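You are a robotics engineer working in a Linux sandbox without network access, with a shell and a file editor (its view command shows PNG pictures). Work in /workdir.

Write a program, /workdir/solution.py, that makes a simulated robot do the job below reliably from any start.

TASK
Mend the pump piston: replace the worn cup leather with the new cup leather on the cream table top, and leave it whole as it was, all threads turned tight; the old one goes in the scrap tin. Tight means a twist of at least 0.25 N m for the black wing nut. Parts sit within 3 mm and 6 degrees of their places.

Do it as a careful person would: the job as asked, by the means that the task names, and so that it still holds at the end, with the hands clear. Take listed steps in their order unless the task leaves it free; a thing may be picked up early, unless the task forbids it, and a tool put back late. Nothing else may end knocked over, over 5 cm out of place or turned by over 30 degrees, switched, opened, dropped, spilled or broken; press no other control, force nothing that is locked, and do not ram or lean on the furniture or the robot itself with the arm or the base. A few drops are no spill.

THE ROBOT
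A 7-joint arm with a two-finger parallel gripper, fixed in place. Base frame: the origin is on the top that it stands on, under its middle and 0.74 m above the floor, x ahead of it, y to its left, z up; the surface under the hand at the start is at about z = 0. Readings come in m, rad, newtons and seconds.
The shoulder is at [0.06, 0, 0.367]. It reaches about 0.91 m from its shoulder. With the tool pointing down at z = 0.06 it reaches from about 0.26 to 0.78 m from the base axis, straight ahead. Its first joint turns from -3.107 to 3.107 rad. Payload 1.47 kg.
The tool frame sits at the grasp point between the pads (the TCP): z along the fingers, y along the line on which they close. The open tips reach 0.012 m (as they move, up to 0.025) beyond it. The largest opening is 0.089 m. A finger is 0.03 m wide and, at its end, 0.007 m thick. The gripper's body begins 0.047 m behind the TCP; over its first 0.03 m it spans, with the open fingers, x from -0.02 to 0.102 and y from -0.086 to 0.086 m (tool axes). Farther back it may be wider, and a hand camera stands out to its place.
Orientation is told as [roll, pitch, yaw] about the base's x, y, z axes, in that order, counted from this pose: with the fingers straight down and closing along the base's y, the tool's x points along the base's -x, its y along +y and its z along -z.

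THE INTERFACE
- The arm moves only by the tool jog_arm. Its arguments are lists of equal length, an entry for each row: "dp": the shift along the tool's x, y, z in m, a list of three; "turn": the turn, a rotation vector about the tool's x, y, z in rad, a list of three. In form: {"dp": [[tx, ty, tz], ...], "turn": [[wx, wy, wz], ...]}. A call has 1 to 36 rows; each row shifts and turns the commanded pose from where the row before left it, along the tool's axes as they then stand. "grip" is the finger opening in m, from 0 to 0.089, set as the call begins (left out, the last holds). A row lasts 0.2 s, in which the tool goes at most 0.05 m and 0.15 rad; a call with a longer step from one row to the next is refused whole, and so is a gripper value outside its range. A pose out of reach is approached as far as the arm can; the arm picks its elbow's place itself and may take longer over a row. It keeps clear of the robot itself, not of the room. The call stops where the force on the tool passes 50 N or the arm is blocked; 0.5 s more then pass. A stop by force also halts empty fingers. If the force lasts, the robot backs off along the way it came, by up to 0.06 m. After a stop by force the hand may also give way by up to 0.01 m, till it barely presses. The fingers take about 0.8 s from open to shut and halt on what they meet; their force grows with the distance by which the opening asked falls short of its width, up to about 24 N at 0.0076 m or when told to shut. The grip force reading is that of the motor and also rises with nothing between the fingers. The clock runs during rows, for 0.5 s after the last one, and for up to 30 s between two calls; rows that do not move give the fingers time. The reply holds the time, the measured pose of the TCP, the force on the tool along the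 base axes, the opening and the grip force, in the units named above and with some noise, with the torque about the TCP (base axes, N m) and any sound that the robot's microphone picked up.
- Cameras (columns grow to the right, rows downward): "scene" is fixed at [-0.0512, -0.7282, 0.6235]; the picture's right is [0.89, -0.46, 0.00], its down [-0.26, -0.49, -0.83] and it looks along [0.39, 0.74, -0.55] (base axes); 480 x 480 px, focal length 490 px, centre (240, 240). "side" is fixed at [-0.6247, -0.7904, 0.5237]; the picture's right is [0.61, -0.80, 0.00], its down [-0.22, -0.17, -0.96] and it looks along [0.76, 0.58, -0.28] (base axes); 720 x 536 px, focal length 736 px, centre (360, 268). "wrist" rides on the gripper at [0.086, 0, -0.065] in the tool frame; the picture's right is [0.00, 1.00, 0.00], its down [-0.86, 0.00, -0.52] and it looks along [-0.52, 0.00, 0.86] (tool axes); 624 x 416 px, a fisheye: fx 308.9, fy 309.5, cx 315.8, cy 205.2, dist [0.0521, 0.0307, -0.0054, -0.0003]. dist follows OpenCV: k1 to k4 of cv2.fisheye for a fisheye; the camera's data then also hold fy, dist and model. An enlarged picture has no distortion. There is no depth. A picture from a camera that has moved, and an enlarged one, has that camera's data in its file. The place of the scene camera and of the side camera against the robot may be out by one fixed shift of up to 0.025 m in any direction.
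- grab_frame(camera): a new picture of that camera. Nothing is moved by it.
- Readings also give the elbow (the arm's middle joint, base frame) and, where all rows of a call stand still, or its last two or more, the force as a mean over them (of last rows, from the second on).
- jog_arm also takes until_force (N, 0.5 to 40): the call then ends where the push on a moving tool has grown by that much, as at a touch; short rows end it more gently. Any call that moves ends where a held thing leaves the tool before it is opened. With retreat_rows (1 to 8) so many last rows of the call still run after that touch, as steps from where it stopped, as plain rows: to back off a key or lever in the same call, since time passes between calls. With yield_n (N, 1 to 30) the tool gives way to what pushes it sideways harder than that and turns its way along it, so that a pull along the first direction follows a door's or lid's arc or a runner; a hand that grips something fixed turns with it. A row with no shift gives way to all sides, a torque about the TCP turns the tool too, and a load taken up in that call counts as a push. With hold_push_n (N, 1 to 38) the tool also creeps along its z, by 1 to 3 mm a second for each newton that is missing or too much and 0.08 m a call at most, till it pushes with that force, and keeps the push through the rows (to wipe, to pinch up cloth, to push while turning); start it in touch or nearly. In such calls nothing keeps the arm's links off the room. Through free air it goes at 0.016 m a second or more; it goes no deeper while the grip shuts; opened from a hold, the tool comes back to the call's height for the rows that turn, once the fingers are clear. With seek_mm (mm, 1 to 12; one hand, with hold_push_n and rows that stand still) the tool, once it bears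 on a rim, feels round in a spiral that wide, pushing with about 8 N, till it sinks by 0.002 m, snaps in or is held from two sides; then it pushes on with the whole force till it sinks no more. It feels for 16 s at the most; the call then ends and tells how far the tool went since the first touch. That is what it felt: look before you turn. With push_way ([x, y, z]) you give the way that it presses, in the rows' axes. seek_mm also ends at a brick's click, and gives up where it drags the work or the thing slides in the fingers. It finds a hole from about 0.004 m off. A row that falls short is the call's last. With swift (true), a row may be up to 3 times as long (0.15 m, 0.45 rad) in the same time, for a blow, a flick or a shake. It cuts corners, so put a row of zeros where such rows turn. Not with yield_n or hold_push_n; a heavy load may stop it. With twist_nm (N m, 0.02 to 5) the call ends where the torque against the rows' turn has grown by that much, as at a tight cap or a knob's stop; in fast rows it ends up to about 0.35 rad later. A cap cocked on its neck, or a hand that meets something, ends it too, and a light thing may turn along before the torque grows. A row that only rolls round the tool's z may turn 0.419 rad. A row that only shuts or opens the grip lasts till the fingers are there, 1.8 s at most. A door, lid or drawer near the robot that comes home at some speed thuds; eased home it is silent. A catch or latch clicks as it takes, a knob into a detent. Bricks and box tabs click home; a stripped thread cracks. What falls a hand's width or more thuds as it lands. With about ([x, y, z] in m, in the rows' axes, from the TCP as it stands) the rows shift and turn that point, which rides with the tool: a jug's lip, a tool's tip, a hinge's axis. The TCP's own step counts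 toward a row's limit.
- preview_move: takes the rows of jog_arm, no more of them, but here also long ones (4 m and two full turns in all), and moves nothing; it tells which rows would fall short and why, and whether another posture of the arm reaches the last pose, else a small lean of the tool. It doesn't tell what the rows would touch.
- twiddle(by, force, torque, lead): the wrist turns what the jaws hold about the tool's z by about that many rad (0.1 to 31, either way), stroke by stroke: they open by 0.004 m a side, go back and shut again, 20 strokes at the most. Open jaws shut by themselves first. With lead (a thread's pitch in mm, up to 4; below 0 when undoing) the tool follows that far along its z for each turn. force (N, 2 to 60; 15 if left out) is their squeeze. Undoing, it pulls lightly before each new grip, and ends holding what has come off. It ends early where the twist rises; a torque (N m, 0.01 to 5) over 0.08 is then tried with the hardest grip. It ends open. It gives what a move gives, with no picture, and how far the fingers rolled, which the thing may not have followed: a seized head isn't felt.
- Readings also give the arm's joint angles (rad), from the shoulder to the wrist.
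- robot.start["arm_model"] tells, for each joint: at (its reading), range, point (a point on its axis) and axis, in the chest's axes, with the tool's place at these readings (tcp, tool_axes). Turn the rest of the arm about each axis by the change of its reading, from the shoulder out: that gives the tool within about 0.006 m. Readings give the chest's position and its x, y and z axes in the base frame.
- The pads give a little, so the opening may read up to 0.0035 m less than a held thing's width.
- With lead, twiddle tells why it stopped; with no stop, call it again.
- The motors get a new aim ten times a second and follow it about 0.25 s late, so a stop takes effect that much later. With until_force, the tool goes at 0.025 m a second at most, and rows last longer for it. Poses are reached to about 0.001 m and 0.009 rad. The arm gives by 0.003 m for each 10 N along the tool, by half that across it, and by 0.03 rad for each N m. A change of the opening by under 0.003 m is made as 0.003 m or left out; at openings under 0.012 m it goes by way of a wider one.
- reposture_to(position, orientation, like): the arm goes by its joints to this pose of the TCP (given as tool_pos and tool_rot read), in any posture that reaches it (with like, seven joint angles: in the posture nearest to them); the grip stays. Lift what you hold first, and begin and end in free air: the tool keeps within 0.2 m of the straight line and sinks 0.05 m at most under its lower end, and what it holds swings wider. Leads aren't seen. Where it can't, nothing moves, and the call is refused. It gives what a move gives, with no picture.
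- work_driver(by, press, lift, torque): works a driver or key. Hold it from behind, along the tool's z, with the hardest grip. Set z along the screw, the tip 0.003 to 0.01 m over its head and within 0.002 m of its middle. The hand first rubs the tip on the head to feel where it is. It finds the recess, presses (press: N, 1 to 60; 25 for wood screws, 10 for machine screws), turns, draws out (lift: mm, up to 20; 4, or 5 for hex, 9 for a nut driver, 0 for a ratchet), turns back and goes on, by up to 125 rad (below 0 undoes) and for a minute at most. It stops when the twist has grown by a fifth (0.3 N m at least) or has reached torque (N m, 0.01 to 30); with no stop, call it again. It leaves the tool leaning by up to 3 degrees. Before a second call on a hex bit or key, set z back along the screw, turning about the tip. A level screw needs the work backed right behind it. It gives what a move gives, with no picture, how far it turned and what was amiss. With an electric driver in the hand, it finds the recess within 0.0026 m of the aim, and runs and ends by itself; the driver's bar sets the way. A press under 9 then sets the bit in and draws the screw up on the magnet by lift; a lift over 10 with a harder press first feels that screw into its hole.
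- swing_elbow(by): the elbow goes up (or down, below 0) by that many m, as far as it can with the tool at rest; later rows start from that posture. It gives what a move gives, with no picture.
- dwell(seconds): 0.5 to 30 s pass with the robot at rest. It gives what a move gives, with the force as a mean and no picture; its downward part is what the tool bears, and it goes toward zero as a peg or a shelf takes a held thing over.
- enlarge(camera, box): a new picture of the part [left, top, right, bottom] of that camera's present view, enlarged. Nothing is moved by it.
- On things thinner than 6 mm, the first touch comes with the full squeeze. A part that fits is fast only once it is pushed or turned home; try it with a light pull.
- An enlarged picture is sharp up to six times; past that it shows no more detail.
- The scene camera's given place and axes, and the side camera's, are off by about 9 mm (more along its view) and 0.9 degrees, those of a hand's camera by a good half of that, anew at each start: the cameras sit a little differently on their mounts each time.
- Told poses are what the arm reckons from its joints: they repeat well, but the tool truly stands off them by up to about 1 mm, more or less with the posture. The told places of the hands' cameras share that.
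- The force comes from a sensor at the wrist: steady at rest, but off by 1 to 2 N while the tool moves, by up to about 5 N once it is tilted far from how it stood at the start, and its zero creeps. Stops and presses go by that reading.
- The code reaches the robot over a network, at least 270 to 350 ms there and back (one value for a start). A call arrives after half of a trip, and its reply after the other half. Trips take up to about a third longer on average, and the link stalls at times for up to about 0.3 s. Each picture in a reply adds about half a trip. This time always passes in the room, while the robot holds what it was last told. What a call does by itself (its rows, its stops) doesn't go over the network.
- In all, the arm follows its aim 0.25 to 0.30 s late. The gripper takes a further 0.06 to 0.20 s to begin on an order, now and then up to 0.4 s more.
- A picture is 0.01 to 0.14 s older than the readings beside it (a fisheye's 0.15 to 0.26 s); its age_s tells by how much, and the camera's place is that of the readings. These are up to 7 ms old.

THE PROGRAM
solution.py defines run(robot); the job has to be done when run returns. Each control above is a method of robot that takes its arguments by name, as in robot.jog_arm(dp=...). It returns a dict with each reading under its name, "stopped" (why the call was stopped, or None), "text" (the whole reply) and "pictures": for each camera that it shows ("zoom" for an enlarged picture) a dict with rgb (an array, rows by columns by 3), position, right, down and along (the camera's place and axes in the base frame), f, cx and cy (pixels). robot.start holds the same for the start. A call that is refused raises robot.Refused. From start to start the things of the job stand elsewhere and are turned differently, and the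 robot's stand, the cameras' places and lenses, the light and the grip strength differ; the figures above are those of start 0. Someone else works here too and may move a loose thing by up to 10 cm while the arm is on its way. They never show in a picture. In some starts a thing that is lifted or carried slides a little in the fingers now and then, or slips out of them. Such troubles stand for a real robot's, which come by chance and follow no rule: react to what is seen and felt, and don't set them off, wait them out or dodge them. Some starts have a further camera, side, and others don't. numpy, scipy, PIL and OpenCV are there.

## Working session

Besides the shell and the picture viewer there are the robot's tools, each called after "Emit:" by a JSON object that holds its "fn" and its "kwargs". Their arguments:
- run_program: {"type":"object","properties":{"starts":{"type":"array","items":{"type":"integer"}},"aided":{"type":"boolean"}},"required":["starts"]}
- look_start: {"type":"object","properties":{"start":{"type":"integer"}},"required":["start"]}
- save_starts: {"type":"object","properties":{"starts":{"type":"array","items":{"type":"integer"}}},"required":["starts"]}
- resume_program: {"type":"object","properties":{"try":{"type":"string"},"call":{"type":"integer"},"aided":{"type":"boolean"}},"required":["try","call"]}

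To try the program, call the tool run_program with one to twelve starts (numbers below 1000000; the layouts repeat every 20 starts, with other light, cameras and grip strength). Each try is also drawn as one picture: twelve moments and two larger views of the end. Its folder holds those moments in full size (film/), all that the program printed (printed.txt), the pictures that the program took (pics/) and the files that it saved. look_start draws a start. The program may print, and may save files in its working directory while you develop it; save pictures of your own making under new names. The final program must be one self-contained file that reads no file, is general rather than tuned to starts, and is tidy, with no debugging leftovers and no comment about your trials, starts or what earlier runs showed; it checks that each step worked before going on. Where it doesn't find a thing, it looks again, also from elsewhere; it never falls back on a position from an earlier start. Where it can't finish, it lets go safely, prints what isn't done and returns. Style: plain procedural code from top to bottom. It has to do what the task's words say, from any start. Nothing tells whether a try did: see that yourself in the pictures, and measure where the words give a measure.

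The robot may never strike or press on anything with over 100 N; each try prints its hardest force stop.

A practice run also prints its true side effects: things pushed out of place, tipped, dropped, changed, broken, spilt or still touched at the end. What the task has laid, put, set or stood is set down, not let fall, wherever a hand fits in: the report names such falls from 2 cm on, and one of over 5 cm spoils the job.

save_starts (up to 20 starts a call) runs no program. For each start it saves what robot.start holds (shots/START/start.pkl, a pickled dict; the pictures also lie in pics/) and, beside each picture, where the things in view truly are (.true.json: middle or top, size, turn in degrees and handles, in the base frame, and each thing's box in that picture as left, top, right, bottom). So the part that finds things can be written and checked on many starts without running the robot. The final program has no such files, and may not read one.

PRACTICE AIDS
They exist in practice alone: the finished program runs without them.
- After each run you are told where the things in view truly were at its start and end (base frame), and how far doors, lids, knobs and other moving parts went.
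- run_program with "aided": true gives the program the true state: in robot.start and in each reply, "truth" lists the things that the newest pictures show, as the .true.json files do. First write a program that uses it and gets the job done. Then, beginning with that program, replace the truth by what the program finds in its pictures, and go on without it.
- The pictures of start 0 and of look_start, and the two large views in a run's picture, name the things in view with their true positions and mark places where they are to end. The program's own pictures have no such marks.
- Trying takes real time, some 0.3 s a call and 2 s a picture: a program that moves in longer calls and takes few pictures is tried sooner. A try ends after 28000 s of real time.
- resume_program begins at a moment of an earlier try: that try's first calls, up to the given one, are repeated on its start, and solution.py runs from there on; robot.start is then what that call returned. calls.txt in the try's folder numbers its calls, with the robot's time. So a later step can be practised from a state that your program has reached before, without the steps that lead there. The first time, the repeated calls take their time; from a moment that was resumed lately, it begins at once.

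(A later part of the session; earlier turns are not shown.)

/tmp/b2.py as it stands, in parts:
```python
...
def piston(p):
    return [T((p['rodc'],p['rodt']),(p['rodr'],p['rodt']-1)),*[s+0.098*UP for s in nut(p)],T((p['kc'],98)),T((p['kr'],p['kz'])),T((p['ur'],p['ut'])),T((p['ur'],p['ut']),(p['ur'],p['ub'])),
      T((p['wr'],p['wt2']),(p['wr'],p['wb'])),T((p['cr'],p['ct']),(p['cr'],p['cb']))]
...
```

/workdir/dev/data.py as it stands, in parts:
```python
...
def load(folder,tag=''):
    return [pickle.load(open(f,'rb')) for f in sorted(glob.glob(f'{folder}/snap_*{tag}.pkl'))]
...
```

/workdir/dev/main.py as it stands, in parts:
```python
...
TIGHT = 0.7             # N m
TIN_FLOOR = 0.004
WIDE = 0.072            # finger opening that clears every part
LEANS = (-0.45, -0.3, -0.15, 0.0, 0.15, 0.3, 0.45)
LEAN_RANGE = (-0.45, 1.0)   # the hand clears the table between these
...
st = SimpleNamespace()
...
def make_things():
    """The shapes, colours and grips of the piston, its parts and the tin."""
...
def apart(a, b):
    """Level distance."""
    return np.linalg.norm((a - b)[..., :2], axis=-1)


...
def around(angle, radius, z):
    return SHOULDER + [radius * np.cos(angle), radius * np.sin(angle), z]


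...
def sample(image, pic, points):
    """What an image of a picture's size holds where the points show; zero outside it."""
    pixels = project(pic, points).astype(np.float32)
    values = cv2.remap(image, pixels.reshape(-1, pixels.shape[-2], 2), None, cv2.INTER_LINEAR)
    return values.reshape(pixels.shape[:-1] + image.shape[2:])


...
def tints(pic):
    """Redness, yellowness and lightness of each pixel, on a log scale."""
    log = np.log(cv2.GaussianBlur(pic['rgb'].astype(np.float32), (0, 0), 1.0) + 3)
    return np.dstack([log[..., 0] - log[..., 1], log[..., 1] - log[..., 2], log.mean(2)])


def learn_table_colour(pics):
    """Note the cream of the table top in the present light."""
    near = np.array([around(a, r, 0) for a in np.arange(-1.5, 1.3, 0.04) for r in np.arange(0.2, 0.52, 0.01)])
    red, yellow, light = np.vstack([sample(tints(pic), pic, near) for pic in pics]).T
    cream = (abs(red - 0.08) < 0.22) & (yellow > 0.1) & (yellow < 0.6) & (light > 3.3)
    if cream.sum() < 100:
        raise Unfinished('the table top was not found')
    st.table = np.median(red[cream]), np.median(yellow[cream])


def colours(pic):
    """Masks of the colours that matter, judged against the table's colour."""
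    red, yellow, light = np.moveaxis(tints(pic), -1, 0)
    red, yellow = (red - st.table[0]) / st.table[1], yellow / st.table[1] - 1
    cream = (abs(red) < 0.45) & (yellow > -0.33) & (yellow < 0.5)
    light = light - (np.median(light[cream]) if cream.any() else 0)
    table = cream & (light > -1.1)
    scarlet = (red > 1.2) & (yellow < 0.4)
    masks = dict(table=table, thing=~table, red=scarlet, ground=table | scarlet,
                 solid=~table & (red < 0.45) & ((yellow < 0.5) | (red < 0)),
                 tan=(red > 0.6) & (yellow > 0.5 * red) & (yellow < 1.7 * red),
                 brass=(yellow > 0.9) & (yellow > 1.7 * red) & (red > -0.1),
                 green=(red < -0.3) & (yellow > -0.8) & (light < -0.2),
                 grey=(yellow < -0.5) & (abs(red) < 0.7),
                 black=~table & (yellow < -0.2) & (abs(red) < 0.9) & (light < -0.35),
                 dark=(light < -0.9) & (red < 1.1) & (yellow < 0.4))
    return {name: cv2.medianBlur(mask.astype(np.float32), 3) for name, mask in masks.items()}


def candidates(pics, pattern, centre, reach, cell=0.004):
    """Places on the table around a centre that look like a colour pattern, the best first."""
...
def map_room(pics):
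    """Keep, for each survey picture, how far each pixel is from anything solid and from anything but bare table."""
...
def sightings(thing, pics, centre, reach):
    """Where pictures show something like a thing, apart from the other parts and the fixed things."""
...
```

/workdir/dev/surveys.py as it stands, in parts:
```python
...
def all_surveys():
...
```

```bash
cd /workdir && sed -n 420,800p dev/main.py
```

```text
def edges(pic):
    """The doubled direction of each pixel's gradient; its length is near 1 on a clear edge of any contrast."""
    log = cv2.GaussianBlur(np.log(pic['rgb'].astype(np.float32) + 12), (0, 0), 1.3)
    dy, dx = np.gradient(log, axis=(0, 1))
    power = (dx * dx + dy * dy).sum(2) + 0.035 ** 2
    return np.dstack([(dx * dx - dy * dy).sum(2) / power, 2 * (dx * dy).sum(2) / power])


def fit(pic, thing, axes, guess, spans, pivot=UP, angles=(0.0,)):
    """Fit a thing's outline to a picture: its middle shifted from the guess by up to the span vectors, its axes
    turned about the pivot by about one of the angles. Gives the middle, the angle and the share of the outline
    that lies on edges."""
    if 'edges' not in pic:
        pic['edges'] = edges(pic)
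    sharp = pic['edges']
    soft = cv2.GaussianBlur(sharp, (0, 0), 0.0007 * pic['f'] / np.linalg.norm(guess - pic['position']))

    def placed(place, angle):
        lying = rotation(angle * pivot) @ axes
        solids = thing.views[int((pic['position'] - place) @ lying[:, 2] < 0)]
        return outline(pic, [solid @ lying.T + place for solid in solids])

    def agreement(field, points, normals):
        return (sample(field, pic, points) * normals).sum(-1).mean(-1)

    spans = np.array(spans)
    lengths = np.linalg.norm(spans, axis=1)
    shares = [np.linspace(-1, 1, 2 * int(np.ceil(length / 0.002)) + 1) for length in lengths]
    shifts = np.stack(np.meshgrid(*shares), -1).reshape(-1, len(spans)) @ spans
    trials = []
    for angle in angles:
        points, normals = placed(guess, angle)
        scores = agreement(soft, points[::3] + shifts[:, None], normals[::3])
        trials.append((scores.max(), angle, guess + shifts[scores.argmax()]))
    _, angle, place = max(trials, key=lambda trial: trial[0])

    freedom = np.c_[0.001 * spans / lengths[:, None], np.zeros(len(spans))]
    if len(angles) > 1:
        freedom = np.vstack([freedom, [0, 0, 0, 0.04]])
    simplex = np.vstack([np.zeros(len(freedom)), 0.7 * np.eye(len(freedom))])
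    for field in (soft, sharp):
        points, normals = placed(place, angle)

        def misfit(x):
            change = x @ freedom
            return -agreement(field, (points - place) @ rotation(change[3] * pivot).T + place + change[:3], normals)

        best = minimize(misfit, simplex[0], method='Nelder-Mead',
                        options=dict(initial_simplex=simplex, xatol=0.03, fatol=0.001))
        place, angle = place + best.x @ freedom[:, :3], angle + best.x @ freedom[:, 3]
    return place, angle, -best.fun


def box(level, depth=0.0):
    """Span vectors for a fit."""
    return [vector for vector in np.diag([level, level, depth]) if vector.any()]


# ---------------------------------------------------------------- room for the hand

def survey(radius, azimuths):
    """Pictures from high above all parts of the table."""
    if wound_up():
        take_working_posture(azimuth(st.pos))
    rise(HIGH)
    pics = []
    for side in sorted(azimuths, reverse=bool(azimuth(st.pos) > 0)):
        move(around(side, radius, 0.42), side, 0.55, grip=0.089)
        pics.append(picture())
    return pics


def map_room(pics):
    """Keep, for each survey picture, how far each pixel is from anything solid and from anything but bare table."""
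    masks = [colours(pic) for pic in pics]
    st.fingers = cv2.dilate(np.min([mask['thing'] * (1 - mask['red']) for mask in masks], 0), np.ones((9, 9))) > 0

    def distance(mask):
        blocked = cv2.morphologyEx((mask > 0) * np.uint8(1) * ~st.fingers, cv2.MORPH_OPEN, np.ones((3, 3)))
        return cv2.distanceTransform(1 - blocked, cv2.DIST_L2, 5)

    st.room = [(pic, np.dstack([~st.fingers, distance(mask['solid']), distance(mask['thing'])]).astype(np.float32))
               for pic, mask in zip(pics, masks)]


def seen_clear(points, layer, unseen):
    """The widest clear cone round each point that any survey picture shows."""
    widest, views = 0.0, 0
    for pic, layers in st.room:
        values = sample(layers, pic, points)
        shown = values[..., 0] > 0.99
        cone = values[..., layer] / pic['f'] * np.linalg.norm(points - pic['position'], axis=-1)
        widest, views = np.maximum(widest, cone * shown), views + shown
    return np.where(views < 2, np.maximum(widest, unseen), widest)


def free_space(points):
    """How far points are from anything solid in the survey pictures."""
    return seen_clear(points, 1, 0.08)


def gap_from(side, over):
    """Distance from a solid, given how far points are beside it and over it."""
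    return np.hypot(np.maximum(side, 0), np.maximum(over, 0)) + np.minimum(np.maximum(side, over), 0)


def gap_to(points, place, radius, height):
    """Distance from points to an upright cylinder."""
    return gap_from(apart(points, place) - radius, points[..., 2] - place[2] - height)


def outside_tin(points):
    """Level distance from the tin's wall; below zero inside it."""
    return (abs((points - st.tin.place) @ rotation(st.tin.yaw * UP))[..., :2] - [0.062, 0.052]).max(-1)


def hand_spheres(opening):
    """The hand as spheres: x, y, z in the tool's axes and radius."""
    half, tips = opening / 2, tips_beyond(opening)
    finger = [(0.01, half + 0.004, tips - 0.005, 0.005), (-0.01, half + 0.004, tips - 0.005, 0.005),
              (0.008, half + 0.008, tips - 0.03, 0.009), (-0.008, half + 0.008, tips - 0.03, 0.009),
              (0, half + 0.024, -0.045, 0.018), (0, 0.05, -0.075, 0.026), (0.08, 0.02, -0.07, 0.024)]
    return np.array([*finger, *(np.array(finger) * [1, -1, 1, 1]), (0.04, 0, -0.075, 0.028),
                     (0, 0, -0.12, 0.045), (0, 0, -0.2, 0.055)])


def stance(tcp, spheres, item, headings=None, wish=lambda heading, lean: abs(lean), leans=LEANS):
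    """The heading and lean that reach a TCP position at an item with room round the hand and go least against a
    wish; and how poor even that choice is."""
    side = azimuth(tcp)
    swings = np.arange(-2.4, 2.41, 0.15) if headings is None else wrap(np.array(headings) - side)
    choices = np.array([(side + swing, lean) for swing in swings for lean in leans])
    axes = np.array([hand_axes(*choice) for choice in choices])
    centres = tcp + spheres[:, :3] @ axes.transpose(0, 2, 1)
    gaps = [free_space(centres), gap_to(centres, SHOULDER, 0.12, 0.1), gap_to(centres, SHOULDER, 0.08, 0.5),
            gap_to(centres, st.rod, 0.012, ROD_TOP), gap_to(centres, st.rod, 0.036, 0.04),
            gap_from(abs(outside_tin(centres)) - 0.003, centres[..., 2] - st.tin.height)]
    gaps += [gap_to(centres, other.place, other.radius, other.height)
             for other in st.parts if other is not item and other is not st.hand]
    cramp = (np.maximum(1 - (np.min(gaps, 0) - spheres[:, 3]) / 0.025, 0) ** 2).sum(1)
    wrists = tcp - WRIST * axes[:, :, 2]
    stretch = np.hypot(apart(wrists, SHOULDER) - 0.076, wrists[:, 2] - 0.367)
    strain = np.maximum(stretch - 0.632, 0) + 0.3 * np.maximum(0.225 - apart(wrists, SHOULDER), 0)
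    swing = abs(choices[:, 0] - side)
    cost = cramp + 2000 * strain + 8 * wish(*choices.T) + 0.1 * swing + 100 * (swing > 2.6)
    return *choices[cost.argmin()], cost.min()


def landing(spot):
    """The stance for setting the held part down on a spot, as upright as the hand allows."""
    level = np.clip(level_lean(), *LEAN_RANGE)
    if level > STEEP:
        spheres = np.vstack([hand_spheres(WIDE), (-0.076, 0, -WRIST, 0.055)])
        return stance(spot + 0.03 * UP, spheres, None, [azimuth(spot)], lambda heading, lean: 0, [level])
    leans = np.unique(np.clip(level + np.array(LEANS), LEAN_RANGE[0], STEEP))
    return stance(spot + 0.03 * UP, hand_spheres(WIDE), None, None, lambda heading, lean: 4 * abs(lean - level), leans)


def free_spot():
    """A new spot of bare table near the piston where the hand can set its part down and take it up straight."""
    def awkward(spot):
        return int(landing(spot)[2] + stance(spot + 0.03 * UP, hand_spheres(WIDE), None, leans=[0.0])[2])

    radii = np.arange(0.5, 0.68, 0.03) if level_lean() > STEEP else np.arange(0.29, 0.6, 0.02)
    spots = np.array([around(a, r, 0) for a in np.arange(-1.7, 1.5, 0.05) for r in radii])
    taken = [(thing.place, thing.radius + 0.01) for thing in (st.tin, *st.parts)]
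    taken += [(st.rod, 0.06)] + [(spot, 0.05) for spot in st.bad_spots]
    room = np.min([seen_clear(spots, 2, 0.0)] + [apart(spots, place) - radius for place, radius in taken], 0)
    worth = np.minimum(room, 0.13 if tilt(st.hand) > 1 else 0.09) - 0.1 * apart(spots, st.rod)
    return min(spots[np.argsort(-worth)[:120:2]], key=awkward)


# ---------------------------------------------------------------- finding things

def calibrate(views):
    """The rod's place and the camera's seat on its mount that explain where the piston showed in each view."""
    def misfit(x):
        errors = [x[2:5] / 0.005, x[5:] / 0.007]
        for pic, shown in views:
            eye, axes = camera(pic, x[2:])
            error, ray = (np.r_[x[:2], st.piston.height / 2] - eye) @ axes - shown, shown / np.linalg.norm(shown)
            errors.append((error - 0.75 * ray * (error @ ray)) / 0.0002)
        return np.concatenate(errors)

    best = least_squares(misfit, np.r_[st.rod[:2], st.mount], x_scale=0.001, loss='soft_l1').x
    st.rod, st.mount = np.r_[best[:2], 0], best[2:]


def measure_piston(guess):
    """Look at what may be the piston from above and from all round; tell whether it is the piston."""
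    st.rod, st.mount, views = guess, np.zeros(6), []
    for swing, z in [(-2.1, HIGH), (-2.1, 0.155), (-0.7, 0.155), (0.7, 0.155), (2.1, 0.155), (0.0, 0.22)]:
        heading = azimuth(st.rod) + swing
        back = 0.04 if z > 0.2 else 0
        move(at_height(st.rod, z) - back * hand_axes(heading)[:, 0], heading, 0.0)
        pic = close_up(st.rod + 0.065 * UP, 0.085)
        spans = box(0.014, 0.012) if views else box(0.024, 0.006)
        angles = st.nut.yaw + np.array([-0.05, 0.05]) if views else np.arange(0, np.pi, 0.2)
        middle, yaw, score = fit(pic, st.piston, np.eye(3), st.rod + st.piston.height / 2 * UP, spans, UP, angles)
        if score > 0.5:
            eye, axes = camera(pic, st.mount)
            views.append((pic, (middle - eye) @ axes))
            st.nut.yaw = yaw
            calibrate(views)
        elif not views:
            return False
    return len(views) >= 4


def find_everything():
    """Find the piston, the tin and the new leather; look again from farther out if one is missing."""
    pics = []
    for radius, azimuths in SURVEYS:
        pics += survey(radius, azimuths)
        learn_table_colour(pics)
        map_room(pics)
        if st.worn.place is None and any(map(measure_piston, candidates(pics, st.piston.pattern, SHOULDER, 0.86)[:3])):
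            for item in (st.nut, st.keeper, st.upper, st.spacer, st.worn):
                item.place = st.rod + item.seat * UP
        if st.worn.place is not None:
            for thing in (st.tin, st.new):
                thing.place = next(iter(sightings(thing, pics, SHOULDER, 0.86)), None)
        missing = [thing.name for thing in (st.tin, *st.parts) if thing.place is None]
        if not missing:
            return locate(st.tin)
    raise Unfinished('not found: ' + ', '.join(missing))


def sightings(thing, pics, centre, reach):
    """Where pictures show something like a thing, apart from the other parts and the fixed things."""
    spots = candidates(pics, thing.pattern, centre, reach)
    if thing is st.tin or not spots:
        return spots
    others = [st.rod] + [other.place for other in st.parts if other is not thing and other.place is not None]
    return [spot for spot, room in zip(spots, free_space(np.array(spots) + 0.01 * UP))
            if all(apart(spot, other) > 0.025 for other in others) and (room > 0.003 or over_tin(spot))]


def on_rod(item):
    return apart(item.place, st.rod) < 0.005


def over_tin(spot):
    return st.tin.place is not None and outside_tin(spot) < -0.005


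def fit_lying(pic, thing, spot, rests):
    """The best fit of a thing that lies near a spot in one of the (tilt, roll) poses: score, place, yaw, pose.
    On the bare table an outline counts only as far as the part's colour fills it."""
    floor = at_height(spot, TIN_FLOOR if thing is not st.tin and over_tin(spot) else 0)
    own = None if thing is st.tin or over_tin(spot) else colours(pic)[thing.colour]
    fits = []
    for angles in rests:
        rest = Rotation.from_euler('XZ', angles).as_matrix()
        level = abs(rest[2, 2]) > 0.999
        yaws = np.arange(0, np.pi if level else 2 * np.pi, 0.11)
        yaws = yaws[:1] if level and thing is not st.nut and thing is not st.tin else yaws
        lift = (thing.height / 2 if level else half_height(thing, rest)) * UP
        middle, yaw, score = fit(pic, thing, rest, floor + lift, box(0.016), UP, yaws)
        if own is not None:
            inside = middle + 0.75 * thing.views[0][-1] @ (rotation(yaw * UP) @ rest).T
            score *= min(sample(own, pic, inside).mean() / 0.4, 1)
        fits.append((score, middle - lift, yaw, rest))
    return max(fits, key=lambda one: one[0])


def look_at(thing, spot):
    """Look closely for a thing near a spot and note how it lies; tell whether it is there."""
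    if apart(spot, st.rod) < 0.005:
        return look_on_rod(thing)
    heading, lean, _ = stance(spot + 0.05 * UP, hand_spheres(WIDE), thing)
    if apart(st.pos, spot) < 0.02 and abs(st.lean - lean) < 0.1:
        heading, lean = st.heading, st.lean
    ray = hand_axes(heading, lean)[:, 2]
    travel(spot * FLAT + ray / ray[2] * (CARRY + 0.04 * (thing is st.tin)), heading, lean)
    pic = close_up(at_height(spot, 0.015), thing.radius + 0.03)
    best = fit_lying(pic, thing, spot, [(0, 0)])
    if thing is not st.tin and (thing.fallen or best[0] < 0.45):
        best = max(best, fit_lying(pic, thing, spot, thing.rests), key=lambda one: one[0])
    if thing is not st.tin and thing.fallen and best[0] < 0.55:
        leaning = fit_lying(pic, thing, spot, [(angle, 0) for angle in np.arange(0.15, 3.1, 0.15)])
        best = leaning if leaning[0] > 0.55 else best
    if best[0] < 0.45:
        return False
    thing.place, thing.yaw, thing.rest = best[1:]
    return True


def look_on_rod(item):
    """Look for a part on the rod and note its height; tell whether it is there."""
    travel(at_height(st.rod, CARRY), st.heading if apart(st.pos, st.rod) < 0.02 else azimuth(st.rod) - np.pi / 2)
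    guess = st.rod + (item.seat + ROD_TOP + item.height) / 2 * UP
    middle, yaw, score = fit(close_up(guess, 0.058), item, np.eye(3), guess, box(0.001, (ROD_TOP - item.seat) / 2),
                             UP, np.arange(0, np.pi, 0.1) if item is st.nut else (0.0,))
    if score < 0.45 or middle[2] - item.height / 2 < item.seat - 0.004:
        return False
    item.place, item.yaw, item.rest = at_height(st.rod, middle[2] - item.height / 2), yaw, np.eye(3)
    return True


def locate(thing):
    """Find a thing anew: where it last was, then round about there, then on the rod and on the whole table."""
    last, tried = thing.place, []

    def among(spots):
        for spot in sorted(spots[:4], key=lambda spot: apart(spot, last)):
            if sum(apart(spot, other) < 0.012 for other in tried) < 2:
                tried.append(spot)
                if look_at(thing, spot):
                    return True
        return False

    if look_at(thing, last):
        return
    side = azimuth(last)
    travel(around(side, np.clip(apart(last, SHOULDER), 0.39, 0.6), HIGH), side, 0.3, grip=0.089)
    if among(sightings(thing, [picture()], last, 0.25)) or thing is not st.tin and look_on_rod(thing):
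        return
    for radius, azimuths in SURVEYS:
        if among(sightings(thing, survey(radius, azimuths), SHOULDER, 0.86)):
            return
    raise Unfinished(f'the {thing.name} was not found')


# ---------------------------------------------------------------- taking and setting down

def holding():
    """Tell whether the part is still between the fingers; if not, note where it left them."""
    item = st.hand
    if item is not None and st.opening < st.grip_width - 0.008:
        item.place, item.fallen, st.hand = at_height(st.pos, 0), True, None
        set_grip(WIDE)
    return st.hand is not None


def proper_grip(item, heading):
    """Tell whether fingers with this heading would hold a part upright and by its round body."""
    return tilt(item) < 0.1 and (item is not st.nut or abs(np.sin(heading - item.yaw)) < 0.7)


def span(item, heading):
    """A part's width between fingers with this heading."""
    if proper_grip(item, heading):
        return item.width
    return np.ptp(np.vstack(item.views[0]) @ item.rest.T @ hand_axes(heading - item.yaw)[:, 1])


def take_hold(item):
    """Note how a part sits in the fingers that have shut on it; tell whether they did."""
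    if not -0.009 < st.opening - span(item, st.heading) < 0.003:
        return False
    axes = rotation(item.yaw * UP) @ item.rest
    st.hand, st.grip_width, item.fallen = item, st.opening, not proper_grip(item, st.heading)
    st.grip_middle = (item.place + half_height(item, axes) * UP - st.pos) @ st.axes
    st.grip_axes = st.axes.T @ axes
    return True


def let_go():
    """Open the fingers and lift them clear."""
    st.hand = None
    set_grip(min(st.opening + 0.021, WIDE))
    rise()


def tips_depth(opening, lean):
    """How far the fingers' lowest corner is under the TCP."""
    return tips_beyond(opening) * np.cos(lean) + 0.015 * abs(np.sin(lean))


def grip_pose(item, heading, lean):
    """The TCP position at which the pads' ends take a part."""
    axes = hand_axes(heading, lean)
    if tilt(item) < 0.1:
        pads = item.place + (item.tips + 0.004 + 0.008 * abs(np.sin(lean))) * UP
        return pads - (tips_beyond(item.held) - 0.004) * axes[:, 2]
    # A tumbled part is taken near the pads' corner that is lowest when the part is lowest.
    lift, width = half_height(item, item.rest), span(item, heading) - 0.002
    tcp = item.place + lift * UP - axes @ [0.006 if lift < 0.016 else -0.006, 0, tips_beyond(width) - 0.008]
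```

```bash
cd /workdir && sed -n 800,1120p dev/main.py; cat dev/build.sh; cat dev/surveys.py
```

```text
    tcp = item.place + lift * UP - axes @ [0.006 if lift < 0.016 else -0.006, 0, tips_beyond(width) - 0.008]
    return at_height(tcp, max(tcp[2], item.place[2] + 0.0015 + tips_depth(width, lean)))


def grip_stance(item, shun):
    """How to take a part from the table, shunning headings that failed. The nut is taken by its hub, and a
    tumbled part so that leaning the hand will right it; where there is no room for that, it is taken crosswise,
    to be carried into the open first."""
    def shunned(heading):
        return sum(0.6 * (abs(wrap(heading - other, np.pi)) < 0.4) for other in shun)

    def righting(heading, lean):
        forward = (tilt(item) > 3.1) | (np.sin(item.yaw - heading) > 0)
        turn = np.where(forward, LEAN_RANGE[1] - lean, lean - LEAN_RANGE[0])
        return shunned(heading) + abs(lean) + 4 * np.maximum(min(tilt(item) - 0.3, np.ptp(LEAN_RANGE)) - turn, 0)

    def crosswise(heading, lean):
        return shunned(heading) + 2 * abs(lean) + (0.3 if tilt(item) < 0.1 else 0.8)

    def best(heading, wish):
        headings = None if heading is None else [heading, heading + np.pi]
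        return stance(grip_pose(item, heading or 0, 0), hand_spheres(span(item, heading or 0) + 0.016), item,
                      headings, wish)

    if item is not st.nut and not 0.1 < tilt(item) < 3.1:
        return best(None, righting)
    usual, other = (-HUB_FLAT, np.pi / 2) if tilt(item) < 0.1 else (np.pi / 2, 0)
    return min(best(item.yaw + usual, righting), best(item.yaw + other, crosswise), key=lambda choice: choice[2])


def pick_up(item, shun):
    """Shut the fingers on a part where it lies; tell whether they hold it."""
    heading, lean, awkward = (azimuth(st.rod) - np.pi / 2, 0.0, 0) if on_rod(item) else grip_stance(item, shun)
    shun.append(heading)
    goal = grip_pose(item, heading, lean)
    if not travel(at_height(goal, CARRY), heading, lean, grip=span(item, heading) + 0.016):
        return False
    if awkward < 1:
        move(at_height(goal, min(goal[2] + 0.035, CARRY)), heading, lean)
    feel_to(goal, heading, lean)
    miss = np.linalg.norm(st.pos - goal)
    if miss > (0.012 if item.fallen else 0.003):
        return False
    if miss < 0.003:
        settle(goal, heading, lean)
    set_grip(0.0)
    return take_hold(item)


def check_grip():
    """See how the part now sits in the fingers; tell whether it was made out."""
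    item, across = st.hand, st.axes[:, 1]
    pinch = np.eye(3) - np.outer(across, across) * max(1 - st.opening / item.width, 0)
    middle = st.pos + st.axes @ st.grip_middle
    middle, pitch, score = fit(close_up(middle, 0.052), item, pinch @ st.axes @ st.grip_axes, middle,
                               st.axes.T * [[0.014], [0.001], [0.012]], across, np.arange(-0.6, 0.61, 0.1))
    if score < 0.3:
        return False
    st.grip_middle, st.grip_axes = (middle - st.pos) @ st.axes, rotation([0, pitch, 0]) @ st.grip_axes
    return True


def level_lean():
    """The lean at which the held part is upright; one that is upside down is turned by leaning forward."""
    x, y, z = st.grip_axes[:, 2]
    return 0.0 if abs(y) > 0.7 else wrap(np.arctan2(x, -z) - 1) + 1


def foot_offset(axes):
    """From the TCP to the held part's foot, with the hand along these axes."""
    return axes @ st.grip_middle - half_height(st.hand, axes @ st.grip_axes) * UP


def foot_height():
    return st.pos[2] + foot_offset(st.axes)[2]


def set_down(spot):
    """Carry the held part to a spot and lower it till it touches; tell whether it was set down there."""
    item = st.hand
    heading, lean, _ = landing(spot)
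    goal = spot - foot_offset(hand_axes(heading, lean))
    goal[2] = max(goal[2], spot[2] + tips_depth(st.opening, lean))
    touched = (travel(at_height(goal, CARRY), heading, lean) and move(goal + 0.045 * UP, heading, lean)
               and feel_to(goal - 0.012 * UP, heading, lean))
    if not holding():
        return False
    if not touched or st.pos[2] > goal[2] + 0.011:
        st.bad_spots.append(spot)
        rise()
        return False
    item.place = spot
    let_go()
    return True


def park():
    """Stand the held part on a free spot of the table."""
    for _ in range(4):
        if set_down(free_spot()):
            return True
        if not holding():
            return False
    raise Unfinished(f'there was no free spot for the {st.hand.name}')


def put_in_tin():
    """Set the held part down in the tin, if the tin is still where it was."""
    return look_at(st.tin, st.tin.place) and holding() and set_down(at_height(st.tin.place, TIN_FLOOR))


def slide_onto_rod(seat, heading):
    """Thread the held part on the rod, down to a seat; tell whether it got there."""
    item = st.hand
    travel(at_height(st.rod, CARRY), heading)
    if not holding() or not check_grip():
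        return False
    lean, usual = level_lean(), tips_beyond(item.held) + item.tips - item.height / 2
    if abs(lean) > 0.2 or abs(st.grip_middle[0]) > 0.008 or abs(st.grip_middle[2] - usual) > 0.005:
        return False
    over = st.rod + (ROD_TOP + 0.005) * UP - foot_offset(hand_axes(heading, lean))
    move(over, heading, lean)
    settle(over, heading, lean)
    note_idle()
    for _ in range(3):
        feel_to(st.pos + (seat - 0.004 - foot_height()) * UP)
        if not holding() or foot_height() < seat + (0.0015 if item is st.nut else 0.0025):
            break
        jog([REST] * 3, hold_push_n=7, seek_mm=4, push_way=(-st.axes[2]).tolist())
    if not holding():
        return False
    item.place = at_height(st.rod, foot_height())
    return item.place[2] < seat + (0.0027 if item is st.nut else 0.008)


# ---------------------------------------------------------------- the wing nut

def stroke(angle, count):
    """Rows that turn the nut (anticlockwise from above is positive) and follow its thread."""
    return [[0, 0, -HALF_PITCH * angle / np.pi / count, 0, 0, -angle / count]] * count


def note_idle():
    """Take the present force and torque as those of no load."""
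    st.idle_force, st.idle_twist = st.reply.get('mean force', st.reply['force'])[2], st.reply['ft_torque'][2]


def nut_lifts():
    """Pull lightly on the held nut; tell whether it comes up, or else ease off again."""
    low = st.pos[2]
    for _ in range(5):
        jog([[0, 0, -0.003, 0, 0, 0]] + [REST] * 3)
        if st.reply.get('mean force', st.reply['force'])[2] < st.idle_force - 3:
            jog([[0, 0, 0.002, 0, 0, 0]])
            return False
        if st.pos[2] > low + 0.004:
            break
    return True


def reach_for_nut(heading):
    """Open the fingers, roll round the nut to a heading and centre on it."""
    angle = heading - st.heading
    goal = grip_pose(st.nut, heading, 0.0)
    jog([REST] + [[0, 0, 0, 0, 0, -angle / 9]] * 9, grip=WIDE)
    move(goal, heading, 0.0)
    settle(goal, heading, 0.0)
    note_idle()


def unscrew():
    """Turn the nut off the rod in half turns; tell whether it ended up in the fingers."""
    nut, side = st.nut, azimuth(st.rod)
    end = side + np.pi / 2
    heading = side - 0.6 + wrap(nut.yaw + HUB_FLAT - side + 0.6, np.pi)
    travel(at_height(st.rod, CARRY), heading, grip=WIDE)
    if feel_to(grip_pose(nut, heading, 0.0), heading, 0.0):
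        return False
    for _ in range(24):
        reach_for_nut(heading)
        ran = jog([REST] + stroke(end - heading, 10), grip=0.0)
        nut.place, nut.yaw = nut.place + HALF_PITCH * (end - heading) / np.pi * UP, end - HUB_FLAT
        if not ran or not take_hold(nut):
            return False
        if nut_lifts():
            return True
        st.hand, heading = None, end - np.pi
    raise Unfinished('the wing nut did not come off')


def start_thread(first, last):
    """Press the held nut on the rod and turn it from one heading to another; tell whether its thread has taken."""
    for _ in range(3):
        if not slide_onto_rod(THREAD_START, first):
            return False
        down, angle = -st.axes[2], st.heading - last
        jog([[0, 0, 0, *(down * angle / 26)]] * 26, hold_push_n=5, push_way=down.tolist(),
            about=((at_height(st.rod, st.pos[2]) - st.pos) @ st.axes).tolist())
        if not nut_lifts():
            return True
    return False


def screw_on():
    """Put the held nut on the rod and turn it down tight; tell whether it is."""
    nut, side = st.nut, azimuth(st.rod)
    first, last = side + np.pi / 2, side - np.pi / 2
    wings = st.axes @ st.grip_axes[:, 0]
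    offset = wrap(np.arctan2(wings[1], wings[0]) - st.heading, np.pi) - HUB_FLAT
    if not start_thread(first - offset, last - offset):
        return False
    st.hand, nut.place = None, at_height(st.rod, THREAD_START)
    set_grip(WIDE)
    move(grip_pose(nut, st.heading, 0.0), lean=0.0)
    for _ in range(20):
        nut.place = nut.place - HALF_PITCH * UP
        reach_for_nut(first)
        ran = jog([REST] + stroke(-np.pi, 9 if nut.place[2] > nut.seat + 0.003 else 18), grip=0.0, twist_nm=0.3)
        if abs(st.opening - nut.held) > 0.004:
            return False
        if not ran:
            return tighten()
    raise Unfinished('the wing nut did not run down its thread')


def tighten():
    """Turn on in small steps until the twist stays over the mark."""
    firm = 0
    for _ in range(30):
        jog([[0, 0, 0, 0, 0, 0.015 if firm else 0.04]])
        firm = firm + 1 if st.reply['ft_torque'][2] - st.idle_twist > TIGHT else 0
        if firm == 2:
            let_go()
            return True
    return False


def fit_on_rod():
    """Put the held part in its place on the rod; tell whether it got there."""
    item = st.hand
    if item is st.nut:
        return screw_on()
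    if not slide_onto_rod(item.seat, azimuth(st.rod) - np.pi / 2):
        return False
    let_go()
    return True


# ---------------------------------------------------------------- the job

def seated(item):
    return on_rod(item) and abs(item.place[2] - item.seat) < 0.003


def parked(item):
    return not on_rod(item) and tilt(item) < 0.1


def in_tin(item):
    return over_tin(item.place)


def bring(item, put, arrived):
    """Take a part from wherever it is and put it somewhere, until a look shows that it has arrived."""
    shun, done = [], False
    for _ in range(14):
        if put is put_in_tin:
            locate(st.tin)
        locate(item)
        if done and arrived(item):
            return
        taken = unscrew() if item is st.nut and on_rod(item) else pick_up(item, shun)
        if taken:
            shun.clear()
            rise()
        done = holding() and not item.fallen and put()
        if holding():
            rise()
            park()
        elif st.pos[2] < CARRY - 0.005:
            let_go()
    raise Unfinished(f'the {item.name} could not be put in its place')


def stop_safely():
    """Stand down whatever is held and take the hand away."""
    try:
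        if holding():
            rise()
            park()
    except (Unfinished, st.robot.Refused):
        feel_to(at_height(st.pos, 0.02))
    set_grip(WIDE)
    rise(HIGH)


def run(robot):
    st.robot, st.hand, st.mount, st.bad_spots = robot, None, np.zeros(6), []
    note(robot.start)
    eye, axes = camera(robot.start['pictures']['wrist'], st.mount)
    st.camera_shift, st.camera_axes = (eye - st.pos) @ st.axes, st.axes.T @ axes
    make_things()
    steps = [(item, park, parked, 'taken off') for item in (st.nut, st.keeper, st.upper, st.spacer)]
    steps += [(st.worn, put_in_tin, in_tin, 'put in the scrap tin')]
    steps += [(item, fit_on_rod, seated, 'fitted') for item in (st.new, st.spacer, st.upper, st.keeper)]
    steps += [(st.nut, fit_on_rod, seated, 'screwed on tight')]
    try:
        take_working_posture(azimuth(st.pos))
        find_everything()
        while steps:
            bring(*steps[0][:3])
            steps.pop(0)
        rise(HIGH)
        print('The piston is mended.')
    except (Unfinished, robot.Refused) as reason:
        stop_safely()
        print(f'Stopped: {reason}. Not done:', '; '.join(f'{step[0].name} {step[3]}' for step in steps))
#!/bin/bash
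cd /workdir
{ cat dev/main.py; echo; echo "_TRACED = '''bring locate look_at look_on_rod grip_stance pick_up check_grip take_hold set_down park put_in_tin slide_onto_rod unscrew screw_on start_thread tighten nut_lifts measure_piston sightings candidates free_spot stop_safely'''.split()"; cat dev/logger.py; } > solution.py
python3 -m py_compile solution.py && wc -l dev/main.py
"""all saved first surveys, with true places"""
import sys,glob,pickle,os,cv2,numpy as np
def all_surveys():
    out={}
    for f in sorted(glob.glob('/workdir/runs/0*_start*')):
        run=f.split('/')[-1]
        if run[:3] in ('016','017','018','019','020','023','026') or not os.path.exists(f+'/fits.pkl'): continue
        d=pickle.load(open(f+'/fits.pkl','rb'))
        es=[e for e in d['fits'] if 'out' not in e][:5]
        if len(es)<5 or not os.path.exists(f"{f}/p_{es[0]['pic']['_n']:03d}.png"): continue
        pics=[dict(e['pic'],rgb=cv2.imread(f"{f}/p_{e['pic']['_n']:03d}.png")[:,:,::-1].copy()) for e in es]
        T={}
        for p in pics:
            for t in p.get('_truth') or []:
                c=np.array(t.get('centre',t.get('top'))); n=t['name']
                T.setdefault('new' if n=='cup leather' and c[2]<0.02 else n,c)
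        if 'new' in T: out[int(run.split('start')[1])]=(run,pics,T)
    return out
```

```bash
cd /workdir && cat > /tmp/t_tab.py <<'EOF'
import sys; sys.path.insert(0,'/workdir/dev')
import numpy as np, pickle
import main as m
from main import st
from surveys import all_surveys
S=all_surveys(); pickle.dump(S,open('/tmp/S.pkl','wb'))
st.mount=np.zeros(6)
near = np.array([m.around(a, r, 0) for a in np.arange(-1.5, 1.3, 0.04) for r in np.arange(0.2, 0.52, 0.01)])
for s,(run,pics,T) in S.items():
    red,yellow,light=np.vstack([m.sample(m.tints(p),p,near) for p in pics]).T
    try: m.learn_table_colour(pics); old=st.table
    except Exception as e: old=(np.nan,np.nan)
    vis=light>1
    b=light>3.3
    b2=light>np.median(light[vis])
    r,y=np.median(red[b2]),np.median(yellow[b2])
    share=((abs(red-r)<0.05)&(abs(yellow-y)<0.05))[b2].mean()
    print(s,np.round(old,3),np.round([np.median(red[b]),np.median(yellow[b])],3),np.round([r,y],3),round(share,2),round(float(np.median(light[vis])),2))
EOF
python3 /tmp/t_tab.py
```

```text
60 [0.123 0.305] [0.124 0.305] [0.123 0.303] 0.9 4.32
74 [0.049 0.221] [0.048 0.214] [0.048 0.22 ] 0.96 4.48
77 [0.079 0.249] [0.077 0.243] [0.076 0.249] 0.86 4.7
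101 [0.022 0.18 ] [0.02  0.171] [0.019 0.175] 0.84 4.5
102 [0.085 0.318] [0.086 0.316] [0.084 0.312] 0.86 4.23
103 [0.057 0.201] [0.056 0.198] [0.054 0.196] 0.9 4.56
104 [0.086 0.235] [0.085 0.231] [0.085 0.236] 0.92 4.67
105 [0.103 0.274] [0.106 0.267] [0.103 0.272] 0.84 4.26
106 [0.083 0.253] [0.082 0.25 ] [0.081 0.254] 0.93 4.81
107 [0.087 0.258] [0.09  0.253] [0.085 0.259] 0.91 4.39
108 [0.122 0.299] [0.12 0.29] [0.119 0.301] 0.81 4.7
109 [0.113 0.271] [0.112 0.268] [0.11  0.267] 1.0 4.61
110 [0.13  0.339] [0.137 0.336] [0.13  0.342] 1.0 4.52
111 [0.073 0.292] [0.076 0.283] [0.073 0.295] 0.99 4.37
112 [0.038 0.244] [0.041 0.237] [0.038 0.245] 0.99 4.54
113 [0.074 0.237] [0.077 0.231] [0.074 0.238] 1.0 4.63
115 [0.061 0.209] [0.059 0.202] [0.058 0.206] 0.89 4.47
116 [0.026 0.195] [0.028 0.193] [0.026 0.195] 0.99 4.34
118 [0.041 0.217] [0.042 0.211] [0.04  0.216] 0.99 4.64
120 [0.026 0.221] [0.026 0.218] [0.024 0.216] 0.9 4.45
133 [0.055 0.183] [0.057 0.171] [0.055 0.183] 0.99 4.54
134 [0.065 0.22 ] [0.066 0.215] [0.063 0.212] 0.96 4.61
136 [0.109 0.256] [0.113 0.248] [0.108 0.257] 0.99 4.54
137 [0.088 0.318] [0.088 0.317] [0.088 0.324] 0.95 4.72
139 [0.111 0.28 ] [0.11  0.276] [0.108 0.276] 0.89 4.48
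140 [0.029 0.248] [0.027 0.245] [0.028 0.248] 0.89 4.25
141 [0.088 0.259] [0.087 0.255] [0.088 0.259] 0.81 4.28
142 [0.046 0.228] [0.045 0.221] [0.045 0.223] 0.87 4.4
160 [0.1   0.259] [0.099 0.256] [0.098 0.259] 0.91 4.74
161 [0.059 0.27 ] [0.058 0.264] [0.056 0.261] 0.8 4.07
162 [0.039 0.239] [0.036 0.233] [0.037 0.239] 0.88 4.73
165 [0.094 0.268] [0.095 0.26 ] [0.092 0.267] 0.85 4.31
172 [0.08  0.262] [0.084 0.255] [0.079 0.262] 0.99 4.49
173 [0.081 0.232] [0.082 0.225] [0.08  0.232] 0.93 4.74
174 [0.021 0.178] [0.021 0.171] [0.019 0.174] 0.97 4.63
175 [0.111 0.306] [0.111 0.304] [0.11  0.303] 0.9 4.28
176 [0.05  0.199] [0.052 0.188] [0.05 0.2 ] 0.99 4.6
177 [0.113 0.274] [0.113 0.27 ] [0.113 0.272] 0.94 4.43
178 [0.076 0.243] [0.078 0.238] [0.075 0.242] 0.99 4.55
179 [0.062 0.194] [0.06  0.189] [0.06  0.192] 0.88 4.45
202 [0.159 0.349] [0.161 0.348] [0.156 0.352] 0.89 4.71
203 [0.015 0.207] [0.01  0.201] [0.011 0.206] 0.87 4.53
210 [0.09  0.282] [0.094 0.278] [0.09  0.283] 1.0 4.54
223 [0.02  0.204] [0.019 0.201] [0.019 0.204] 0.92 4.67
233 [0.05  0.212] [0.052 0.204] [0.05  0.213] 0.99 4.77
242 [0.03  0.222] [0.027 0.215] [0.027 0.219] 0.87 4.35
243 [0.089 0.303] [0.088 0.3  ] [0.086 0.305] 0.93 4.78
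244 [-0.031  0.19 ] [-0.158  0.122] [-0.157  0.127] 0.92 4.69
246 [0.061 0.229] [0.06  0.225] [0.06 0.23] 0.93 4.74
247 [0.094 0.252] [0.098 0.248] [0.094 0.25 ] 0.92 4.13
248 [0.026 0.198] [0.022 0.187] [0.022 0.192] 0.77 4.38
249 [0.092 0.265] [0.091 0.263] [0.088 0.261] 1.0 4.67
250 [0.045 0.196] [0.048 0.186] [0.044 0.194] 0.99 4.57
251 [0.072 0.205] [0.077 0.194] [0.07  0.206] 0.99 4.6
253 [0.042 0.257] [0.045 0.25 ] [0.041 0.255] 0.99 4.43
254 [0.112 0.217] [0.111 0.213] [0.107 0.218] 0.96 4.47
257 [0.113 0.275] [0.112 0.272] [0.112 0.276] 0.92 4.77
```

```bash
cd /workdir && python3 - <<'EOF'
p='dev/main.py'; s=open(p).read()
old=s[s.index("def learn_table_colour"):s.index("def colours(pic)")]
new='''def learn_table_colour(pics):
    """Note the cream of the table top in the present light: it makes up most of what is bright near the base."""
    near = np.array([around(a, r, 0) for a in np.arange(-1.5, 1.3, 0.04) for r in np.arange(0.2, 0.52, 0.01)])
    red, yellow, light = np.vstack([sample(tints(pic), pic, near) for pic in pics]).T
    bright = light >= np.median(light[light > 1])
    st.table = np.median(red[bright]), np.median(yellow[bright])


'''
s=s.replace(old,new)
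s=s.replace("red, yellow = (red - st.table[0]) / st.table[1], yellow / st.table[1] - 1","red, yellow = (red - st.table[0]) / CREAM, (yellow - st.table[1]) / CREAM")
s=s.replace("TIN_FLOOR = 0.004\n","TIN_FLOOR = 0.004\nCREAM = 0.24            # how much yellower than grey the table is, on a log scale\n")
open(p,'w').write(s)
EOF
cat dev/t_fill2.py; cat dev/offline.py
cat > /tmp/t_cand.py <<'EOF'
import sys; sys.path.insert(0,'/workdir/dev')
import numpy as np, pickle
import main as m
from main import st
from multiprocessing import Pool
S=pickle.load(open('/tmp/S.pkl','rb'))
def one(a):
    s,gain=a
    run,pics,T=S[s]
    pics=[dict(p,rgb=np.clip(p['rgb']*np.array(gain),0,255).astype(np.uint8)) for p in pics]
    st.mount=np.zeros(6); st.hand=None
    m.make_things()
    m.learn_table_colour(pics); m.map_room(pics)
    c=m.candidates(pics,st.piston.pattern,m.SHOULDER,0.86)
    rank=lambda c,t,tol: next((i for i,x in enumerate(c) if m.apart(x,t)<tol),-1)
    out=[rank(c,T['valve cage'],0.022),len(c)]
    st.rod=T['valve cage']*m.FLAT
    for item in (st.nut, st.keeper, st.upper, st.spacer, st.worn): item.place=st.rod+item.seat*m.UP
    for thing,t in ((st.tin,T['scrap tin']),(st.new,T['new'])):
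        c=m.sightings(thing,pics,m.SHOULDER,0.86); out+=[rank(c,t,0.016),len(c)]
        thing.place=t*m.FLAT
    return s,gain,out
if __name__=='__main__':
    gains=[(1,1,1),(0.8,1,1.1),(1.2,1,0.8),(0.85,1,0.85),(1.15,0.95,1.15),(0.6,0.6,0.6),(1.35,1.35,1.35)]
    with Pool() as P: R=P.map(one,[(s,g) for g in gains for s in S])
    for g in gains:
        bad=[(s,o) for s,gg,o in R if gg==g and (o[0] or o[2] or o[4])]
        print(g,len(bad),bad)
EOF
nproc; time python3 /tmp/t_cand.py
```

```text
import sys,glob,pickle,numpy as np,cv2
sys.path.insert(0,'/workdir/dev')
import main as m, data
m.make_things()
COL={'wing nut':'black','iron keeper':'grey','upper leather':'tan','brass spacer':'brass','worn leather':'dark','new leather':'tan','scrap tin':'red'}
rows=[]
for f in sorted(sum([glob.glob(f'/workdir/runs/{a}*') for a in ['013','014','015','016','017','018','019','020','021']],[])):
    try: d=pickle.load(open(f'{f}/fits.pkl','rb'))
    except Exception as e: print(f,e); continue
    if d['table'] is None: continue
    m.st.table=d['table']
    B={}
    for e in d['fits']:
        if 'out' not in e or 'name' not in e or e['name']=='piston': continue
        sp=np.array(e['spans'])
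        if len(sp)!=2: continue
        n=e['pic']['_n']
        if n not in B or e['out'][2]>B[n]['out'][2]: B[n]=e
    for n,e in B.items():
        if e['out'][2]<0.38: continue
        pic=e['pic']; pic['rgb']=cv2.imread(f"{f}/p_{n:03d}.png")[:,:,::-1].copy()
        m.st.mount=e['mount']
        t=[t for t in m.st.parts+[m.st.tin] if t.name==e['name']][0]
        R=m.rotation(e['out'][1]*e['axis'])@e['lying']
        sil=np.zeros(pic['rgb'].shape[:2],np.uint8)
        for s in t.views[0]:
            cv2.fillConvexPoly(sil,cv2.convexHull(m.project(pic,s@R.T+e['out'][0]).astype(np.int32)),1)
        px=0.001*pic['f']/np.linalg.norm(e['out'][0]-pic['position'])
        dist=cv2.distanceTransform(1-sil,cv2.DIST_L2,5)
        ring=(dist>2*px)&(dist<7*px)
        C=m.colours(pic)
        own=C[COL[t.name]]; th=C['thing']
        tr=[x for x in pic.get('_truth') or [] if 'leaflet' not in x['name']]
        c=lambda x: np.array(x.get('centre', x.get('top')))
        err=min([np.linalg.norm((c(x)-e['out'][0])[:2]) for x in tr] or [9])
        rows.append(dict(f=f,n=n,name=t.name,score=e['out'][2],tilt=np.arccos(np.clip(R[2,2],-1,1)),own=m.sample(own,pic,e['out'][0]+0.75*t.views[0][-1]@R.T).mean(),ownr=own[ring].mean(),th=th[sil>0].mean(),thr=th[ring].mean(),err=err))
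pickle.dump(rows,open('/tmp/rows.pkl','wb'))
print(len(rows))
import sys,pickle,cv2,numpy as np,time
sys.path.insert(0,'/workdir/dev')
import main as m
st=m.st
def setup(run):
    d=pickle.load(open(f'/workdir/runs/{run}/fits.pkl','rb'))
    pics=[dict(e['pic'],rgb=cv2.imread(f"/workdir/runs/{run}/p_{e['pic']['_n']:03d}.png")[:,:,::-1].copy()) for e in d['fits'] if 'out' not in e][:5]
    st.hand,st.bad_spots,st.mount,st.rod=None,[],d['mount'],d['rod']
    m.make_things(); m.learn_table_colour(pics); m.map_room(pics)
    for item in (st.nut,st.keeper,st.upper,st.spacer,st.worn): item.place=st.rod+item.seat*m.UP
    for thing in (st.tin,st.new): thing.place=m.sightings(thing,pics,m.SHOULDER,0.86)[0]
    st.tin.yaw=[e['out'][1] for e in d['fits'] if e.get('name')=='scrap tin'][0]
    return pics
def hold(item,lean=0.0):
    st.hand=item; st.grip_axes=m.hand_axes(0,lean).T
2
(1, 1, 1) 10 [(74, [0, 1, 0, 8, -1, 8]), (103, [0, 1, -1, 8, -1, 3]), (110, [0, 1, -1, 8, 0, 8]), (116, [0, 1, -1, 8, 0, 8]), (118, [0, 1, -1, 8, 0, 8]), (142, [0, 1, -1, 8, 0, 2]), (175, [-1, 0, 0, 8, 0, 2]), (202, [0, 1, -1, 8, 0, 3]), (244, [0, 1, -1, 8, 0, 2]), (248, [0, 1, -1, 8, 0, 2])]
(0.8, 1, 1.1) 9 [(74, [0, 1, 0, 8, -1, 8]), (103, [0, 1, -1, 8, -1, 3]), (110, [0, 1, -1, 8, 0, 8]), (118, [0, 1, -1, 8, 0, 8]), (142, [0, 1, -1, 8, 0, 2]), (175, [-1, 0, 0, 8, 0, 1]), (202, [0, 1, -1, 8, 0, 3]), (244, [0, 1, -1, 8, 0, 2]), (248, [0, 1, -1, 8, 0, 2])]
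(1.2, 1, 0.8) 12 [(74, [0, 1, 0, 8, -1, 8]), (103, [0, 1, -1, 8, -1, 3]), (110, [0, 1, -1, 8, 0, 8]), (116, [0, 1, -1, 8, 0, 8]), (118, [0, 1, -1, 8, 0, 8]), (142, [0, 1, -1, 8, 0, 2]), (160, [-1, 0, 0, 8, 0, 4]), (162, [0, 1, -1, 8, 0, 1]), (175, [-1, 0, 0, 8, 0, 3]), (202, [0, 1, -1, 8, 0, 3]), (244, [0, 1, -1, 8, 0, 2]), (248, [0, 1, -1, 8, 0, 2])]
(0.85, 1, 0.85) 11 [(74, [0, 1, 0, 8, -1, 8]), (103, [0, 1, -1, 8, -1, 3]), (110, [0, 1, -1, 8, 0, 8]), (116, [0, 1, -1, 8, 0, 8]), (118, [0, 1, -1, 8, 0, 8]), (142, [0, 1, -1, 8, 0, 2]), (175, [-1, 0, 0, 8, 0, 2]), (202, [0, 1, -1, 8, 0, 3]), (244, [0, 1, -1, 8, 0, 2]), (248, [0, 1, -1, 8, 0, 2]), (249, [0, 1, -1, 8, 0, 8])]
(1.15, 0.95, 1.15) 9 [(74, [0, 1, 0, 8, -1, 8]), (103, [0, 1, -1, 8, -1, 3]), (110, [0, 1, -1, 8, 0, 8]), (118, [0, 1, -1, 8, 0, 8]), (142, [0, 1, -1, 8, 0, 2]), (175, [-1, 0, 0, 8, 0, 2]), (202, [0, 1, -1, 8, 0, 3]), (244, [0, 1, -1, 8, 0, 2]), (248, [0, 1, -1, 8, 0, 2])]
(0.6, 0.6, 0.6) 11 [(103, [0, 1, -1, 8, -1, 2]), (110, [0, 1, -1, 8, 0, 8]), (116, [0, 1, -1, 8, 0, 8]), (118, [0, 1, -1, 8, 0, 8]), (142, [0, 1, -1, 8, 0, 2]), (160, [-1, 0, 0, 8, 0, 4]), (162, [0, 1, -1, 8, 0, 1]), (175, [-1, 0, 0, 8, 0, 3]), (202, [0, 1, -1, 8, 0, 3]), (244, [0, 1, -1, 8, 0, 2]), (248, [0, 1, -1, 8, 0, 2])]
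(1.35, 1.35, 1.35) 11 [(74, [0, 1, 0, 8, -1, 8]), (103, [0, 1, -1, 8, -1, 3]), (110, [0, 1, -1, 8, 0, 8]), (118, [0, 1, -1, 8, 0, 8]), (142, [0, 1, -1, 8, 0, 2]), (160, [-1, 0, 0, 8, 0, 4]), (162, [0, 1, -1, 8, 0, 1]), (175, [-1, 0, 0, 8, 0, 1]), (202, [0, 1, -1, 8, 0, 3]), (244, [0, 1, -1, 8, 0, 2]), (248, [0, 1, -1, 8, 0, 2])]
real	2m35.048s
user	5m7.116s
sys	0m0.640s
```

```bash
cd /workdir && cat > /tmp/t_cand2.py <<'EOF'
import sys; sys.path.insert(0,'/workdir/dev')
import numpy as np, pickle, importlib
S=pickle.load(open('/tmp/S.pkl','rb'))
for s in (74,103,110,116,118,142,160,175,202,244,248):
  for mod in ('main_v7','main'):
    m=importlib.import_module(mod); st=m.st
    run,pics,T=S[s]
    st.mount=np.zeros(6); st.hand=None
    m.make_things()
    m.learn_table_colour(pics); m.map_room(pics)
    c=m.candidates(pics,st.piston.pattern,m.SHOULDER,0.86)
    d=lambda c,t:[round(float(m.apart(x,t)),3) for x in c[:3]]
    out=[d(c,T['valve cage'])]
    st.rod=T['valve cage']*m.FLAT
    for item in (st.nut, st.keeper, st.upper, st.spacer, st.worn): item.place=st.rod+item.seat*m.UP
    for thing,t in ((st.tin,T['scrap tin']),(st.new,T['new'])):
        c=m.sightings(thing,pics,m.SHOULDER,0.86); out+=[d(c,t)]
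        thing.place=t*m.FLAT
    print(s,run,mod,out)
EOF
python3 /tmp/t_cand2.py
```

```text
74 012_start74 main_v7 [[0.004], [0.005, 0.797, 0.722], [0.017, 1.408, 1.229]]
74 012_start74 main [[0.004], [0.005, 0.801, 0.722], [0.017, 1.408, 1.229]]
103 013_start103 main_v7 [[0.007], [0.017, 0.906, 0.453], [0.017, 0.053, 0.816]]
103 013_start103 main [[0.007], [0.017, 0.461, 0.911], [0.02, 0.051, 0.816]]
110 014_start110 main_v7 [[0.006], [0.016, 0.867, 0.433], [0.007, 1.07, 0.698]]
110 014_start110 main [[0.006], [0.016, 0.439, 0.861], [0.007, 0.683, 0.7]]
116 015_start116 main_v7 [[0.007], [0.016, 0.526, 0.561], [0.008, 0.772, 0.531]]
116 015_start116 main [[0.007], [0.017, 0.532, 0.944], [0.008, 0.771, 0.535]]
118 015_start118 main_v7 [[0.004], [0.022, 0.488, 0.477], [0.004, 0.411, 0.525]]
118 015_start118 main [[0.004], [0.022, 0.489, 0.477], [0.004, 0.411, 0.525]]
142 021_start142 main_v7 [[0.004], [0.025, 0.415, 0.497], [0.011, 0.054]]
142 021_start142 main [[0.004], [0.025, 0.413, 0.497], [0.011, 0.057]]
160 022_start160 main_v7 [[], [0.004, 0.587, 0.543], [0.003, 0.805, 0.882]]
160 022_start160 main [[0.006], [0.004, 0.59, 0.88], [0.003, 0.805, 0.882]]
175 022_start175 main_v7 [[], [0.004, 0.56, 0.531], [0.005, 0.978, 1.035]]
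175 022_start175 main [[], [0.004, 0.549, 0.499], [0.009, 1.037]]
202 025_start202 main_v7 [[0.014], [0.028, 0.451, 0.419], [0.013, 0.044]]
202 025_start202 main [[0.014], [0.026, 0.408, 0.423], [0.015, 0.042, 0.055]]
244 028_start244 main_v7 [[], [], []]
244 028_start244 main [[0.004], [0.017, 0.911, 0.446], [0.008, 0.809]]
248 028_start248 main_v7 [[0.003], [0.022, 0.531, 0.569], [0.006, 0.984]]
248 028_start248 main [[0.003], [0.022, 0.531, 0.569], [0.006, 0.984]]
```

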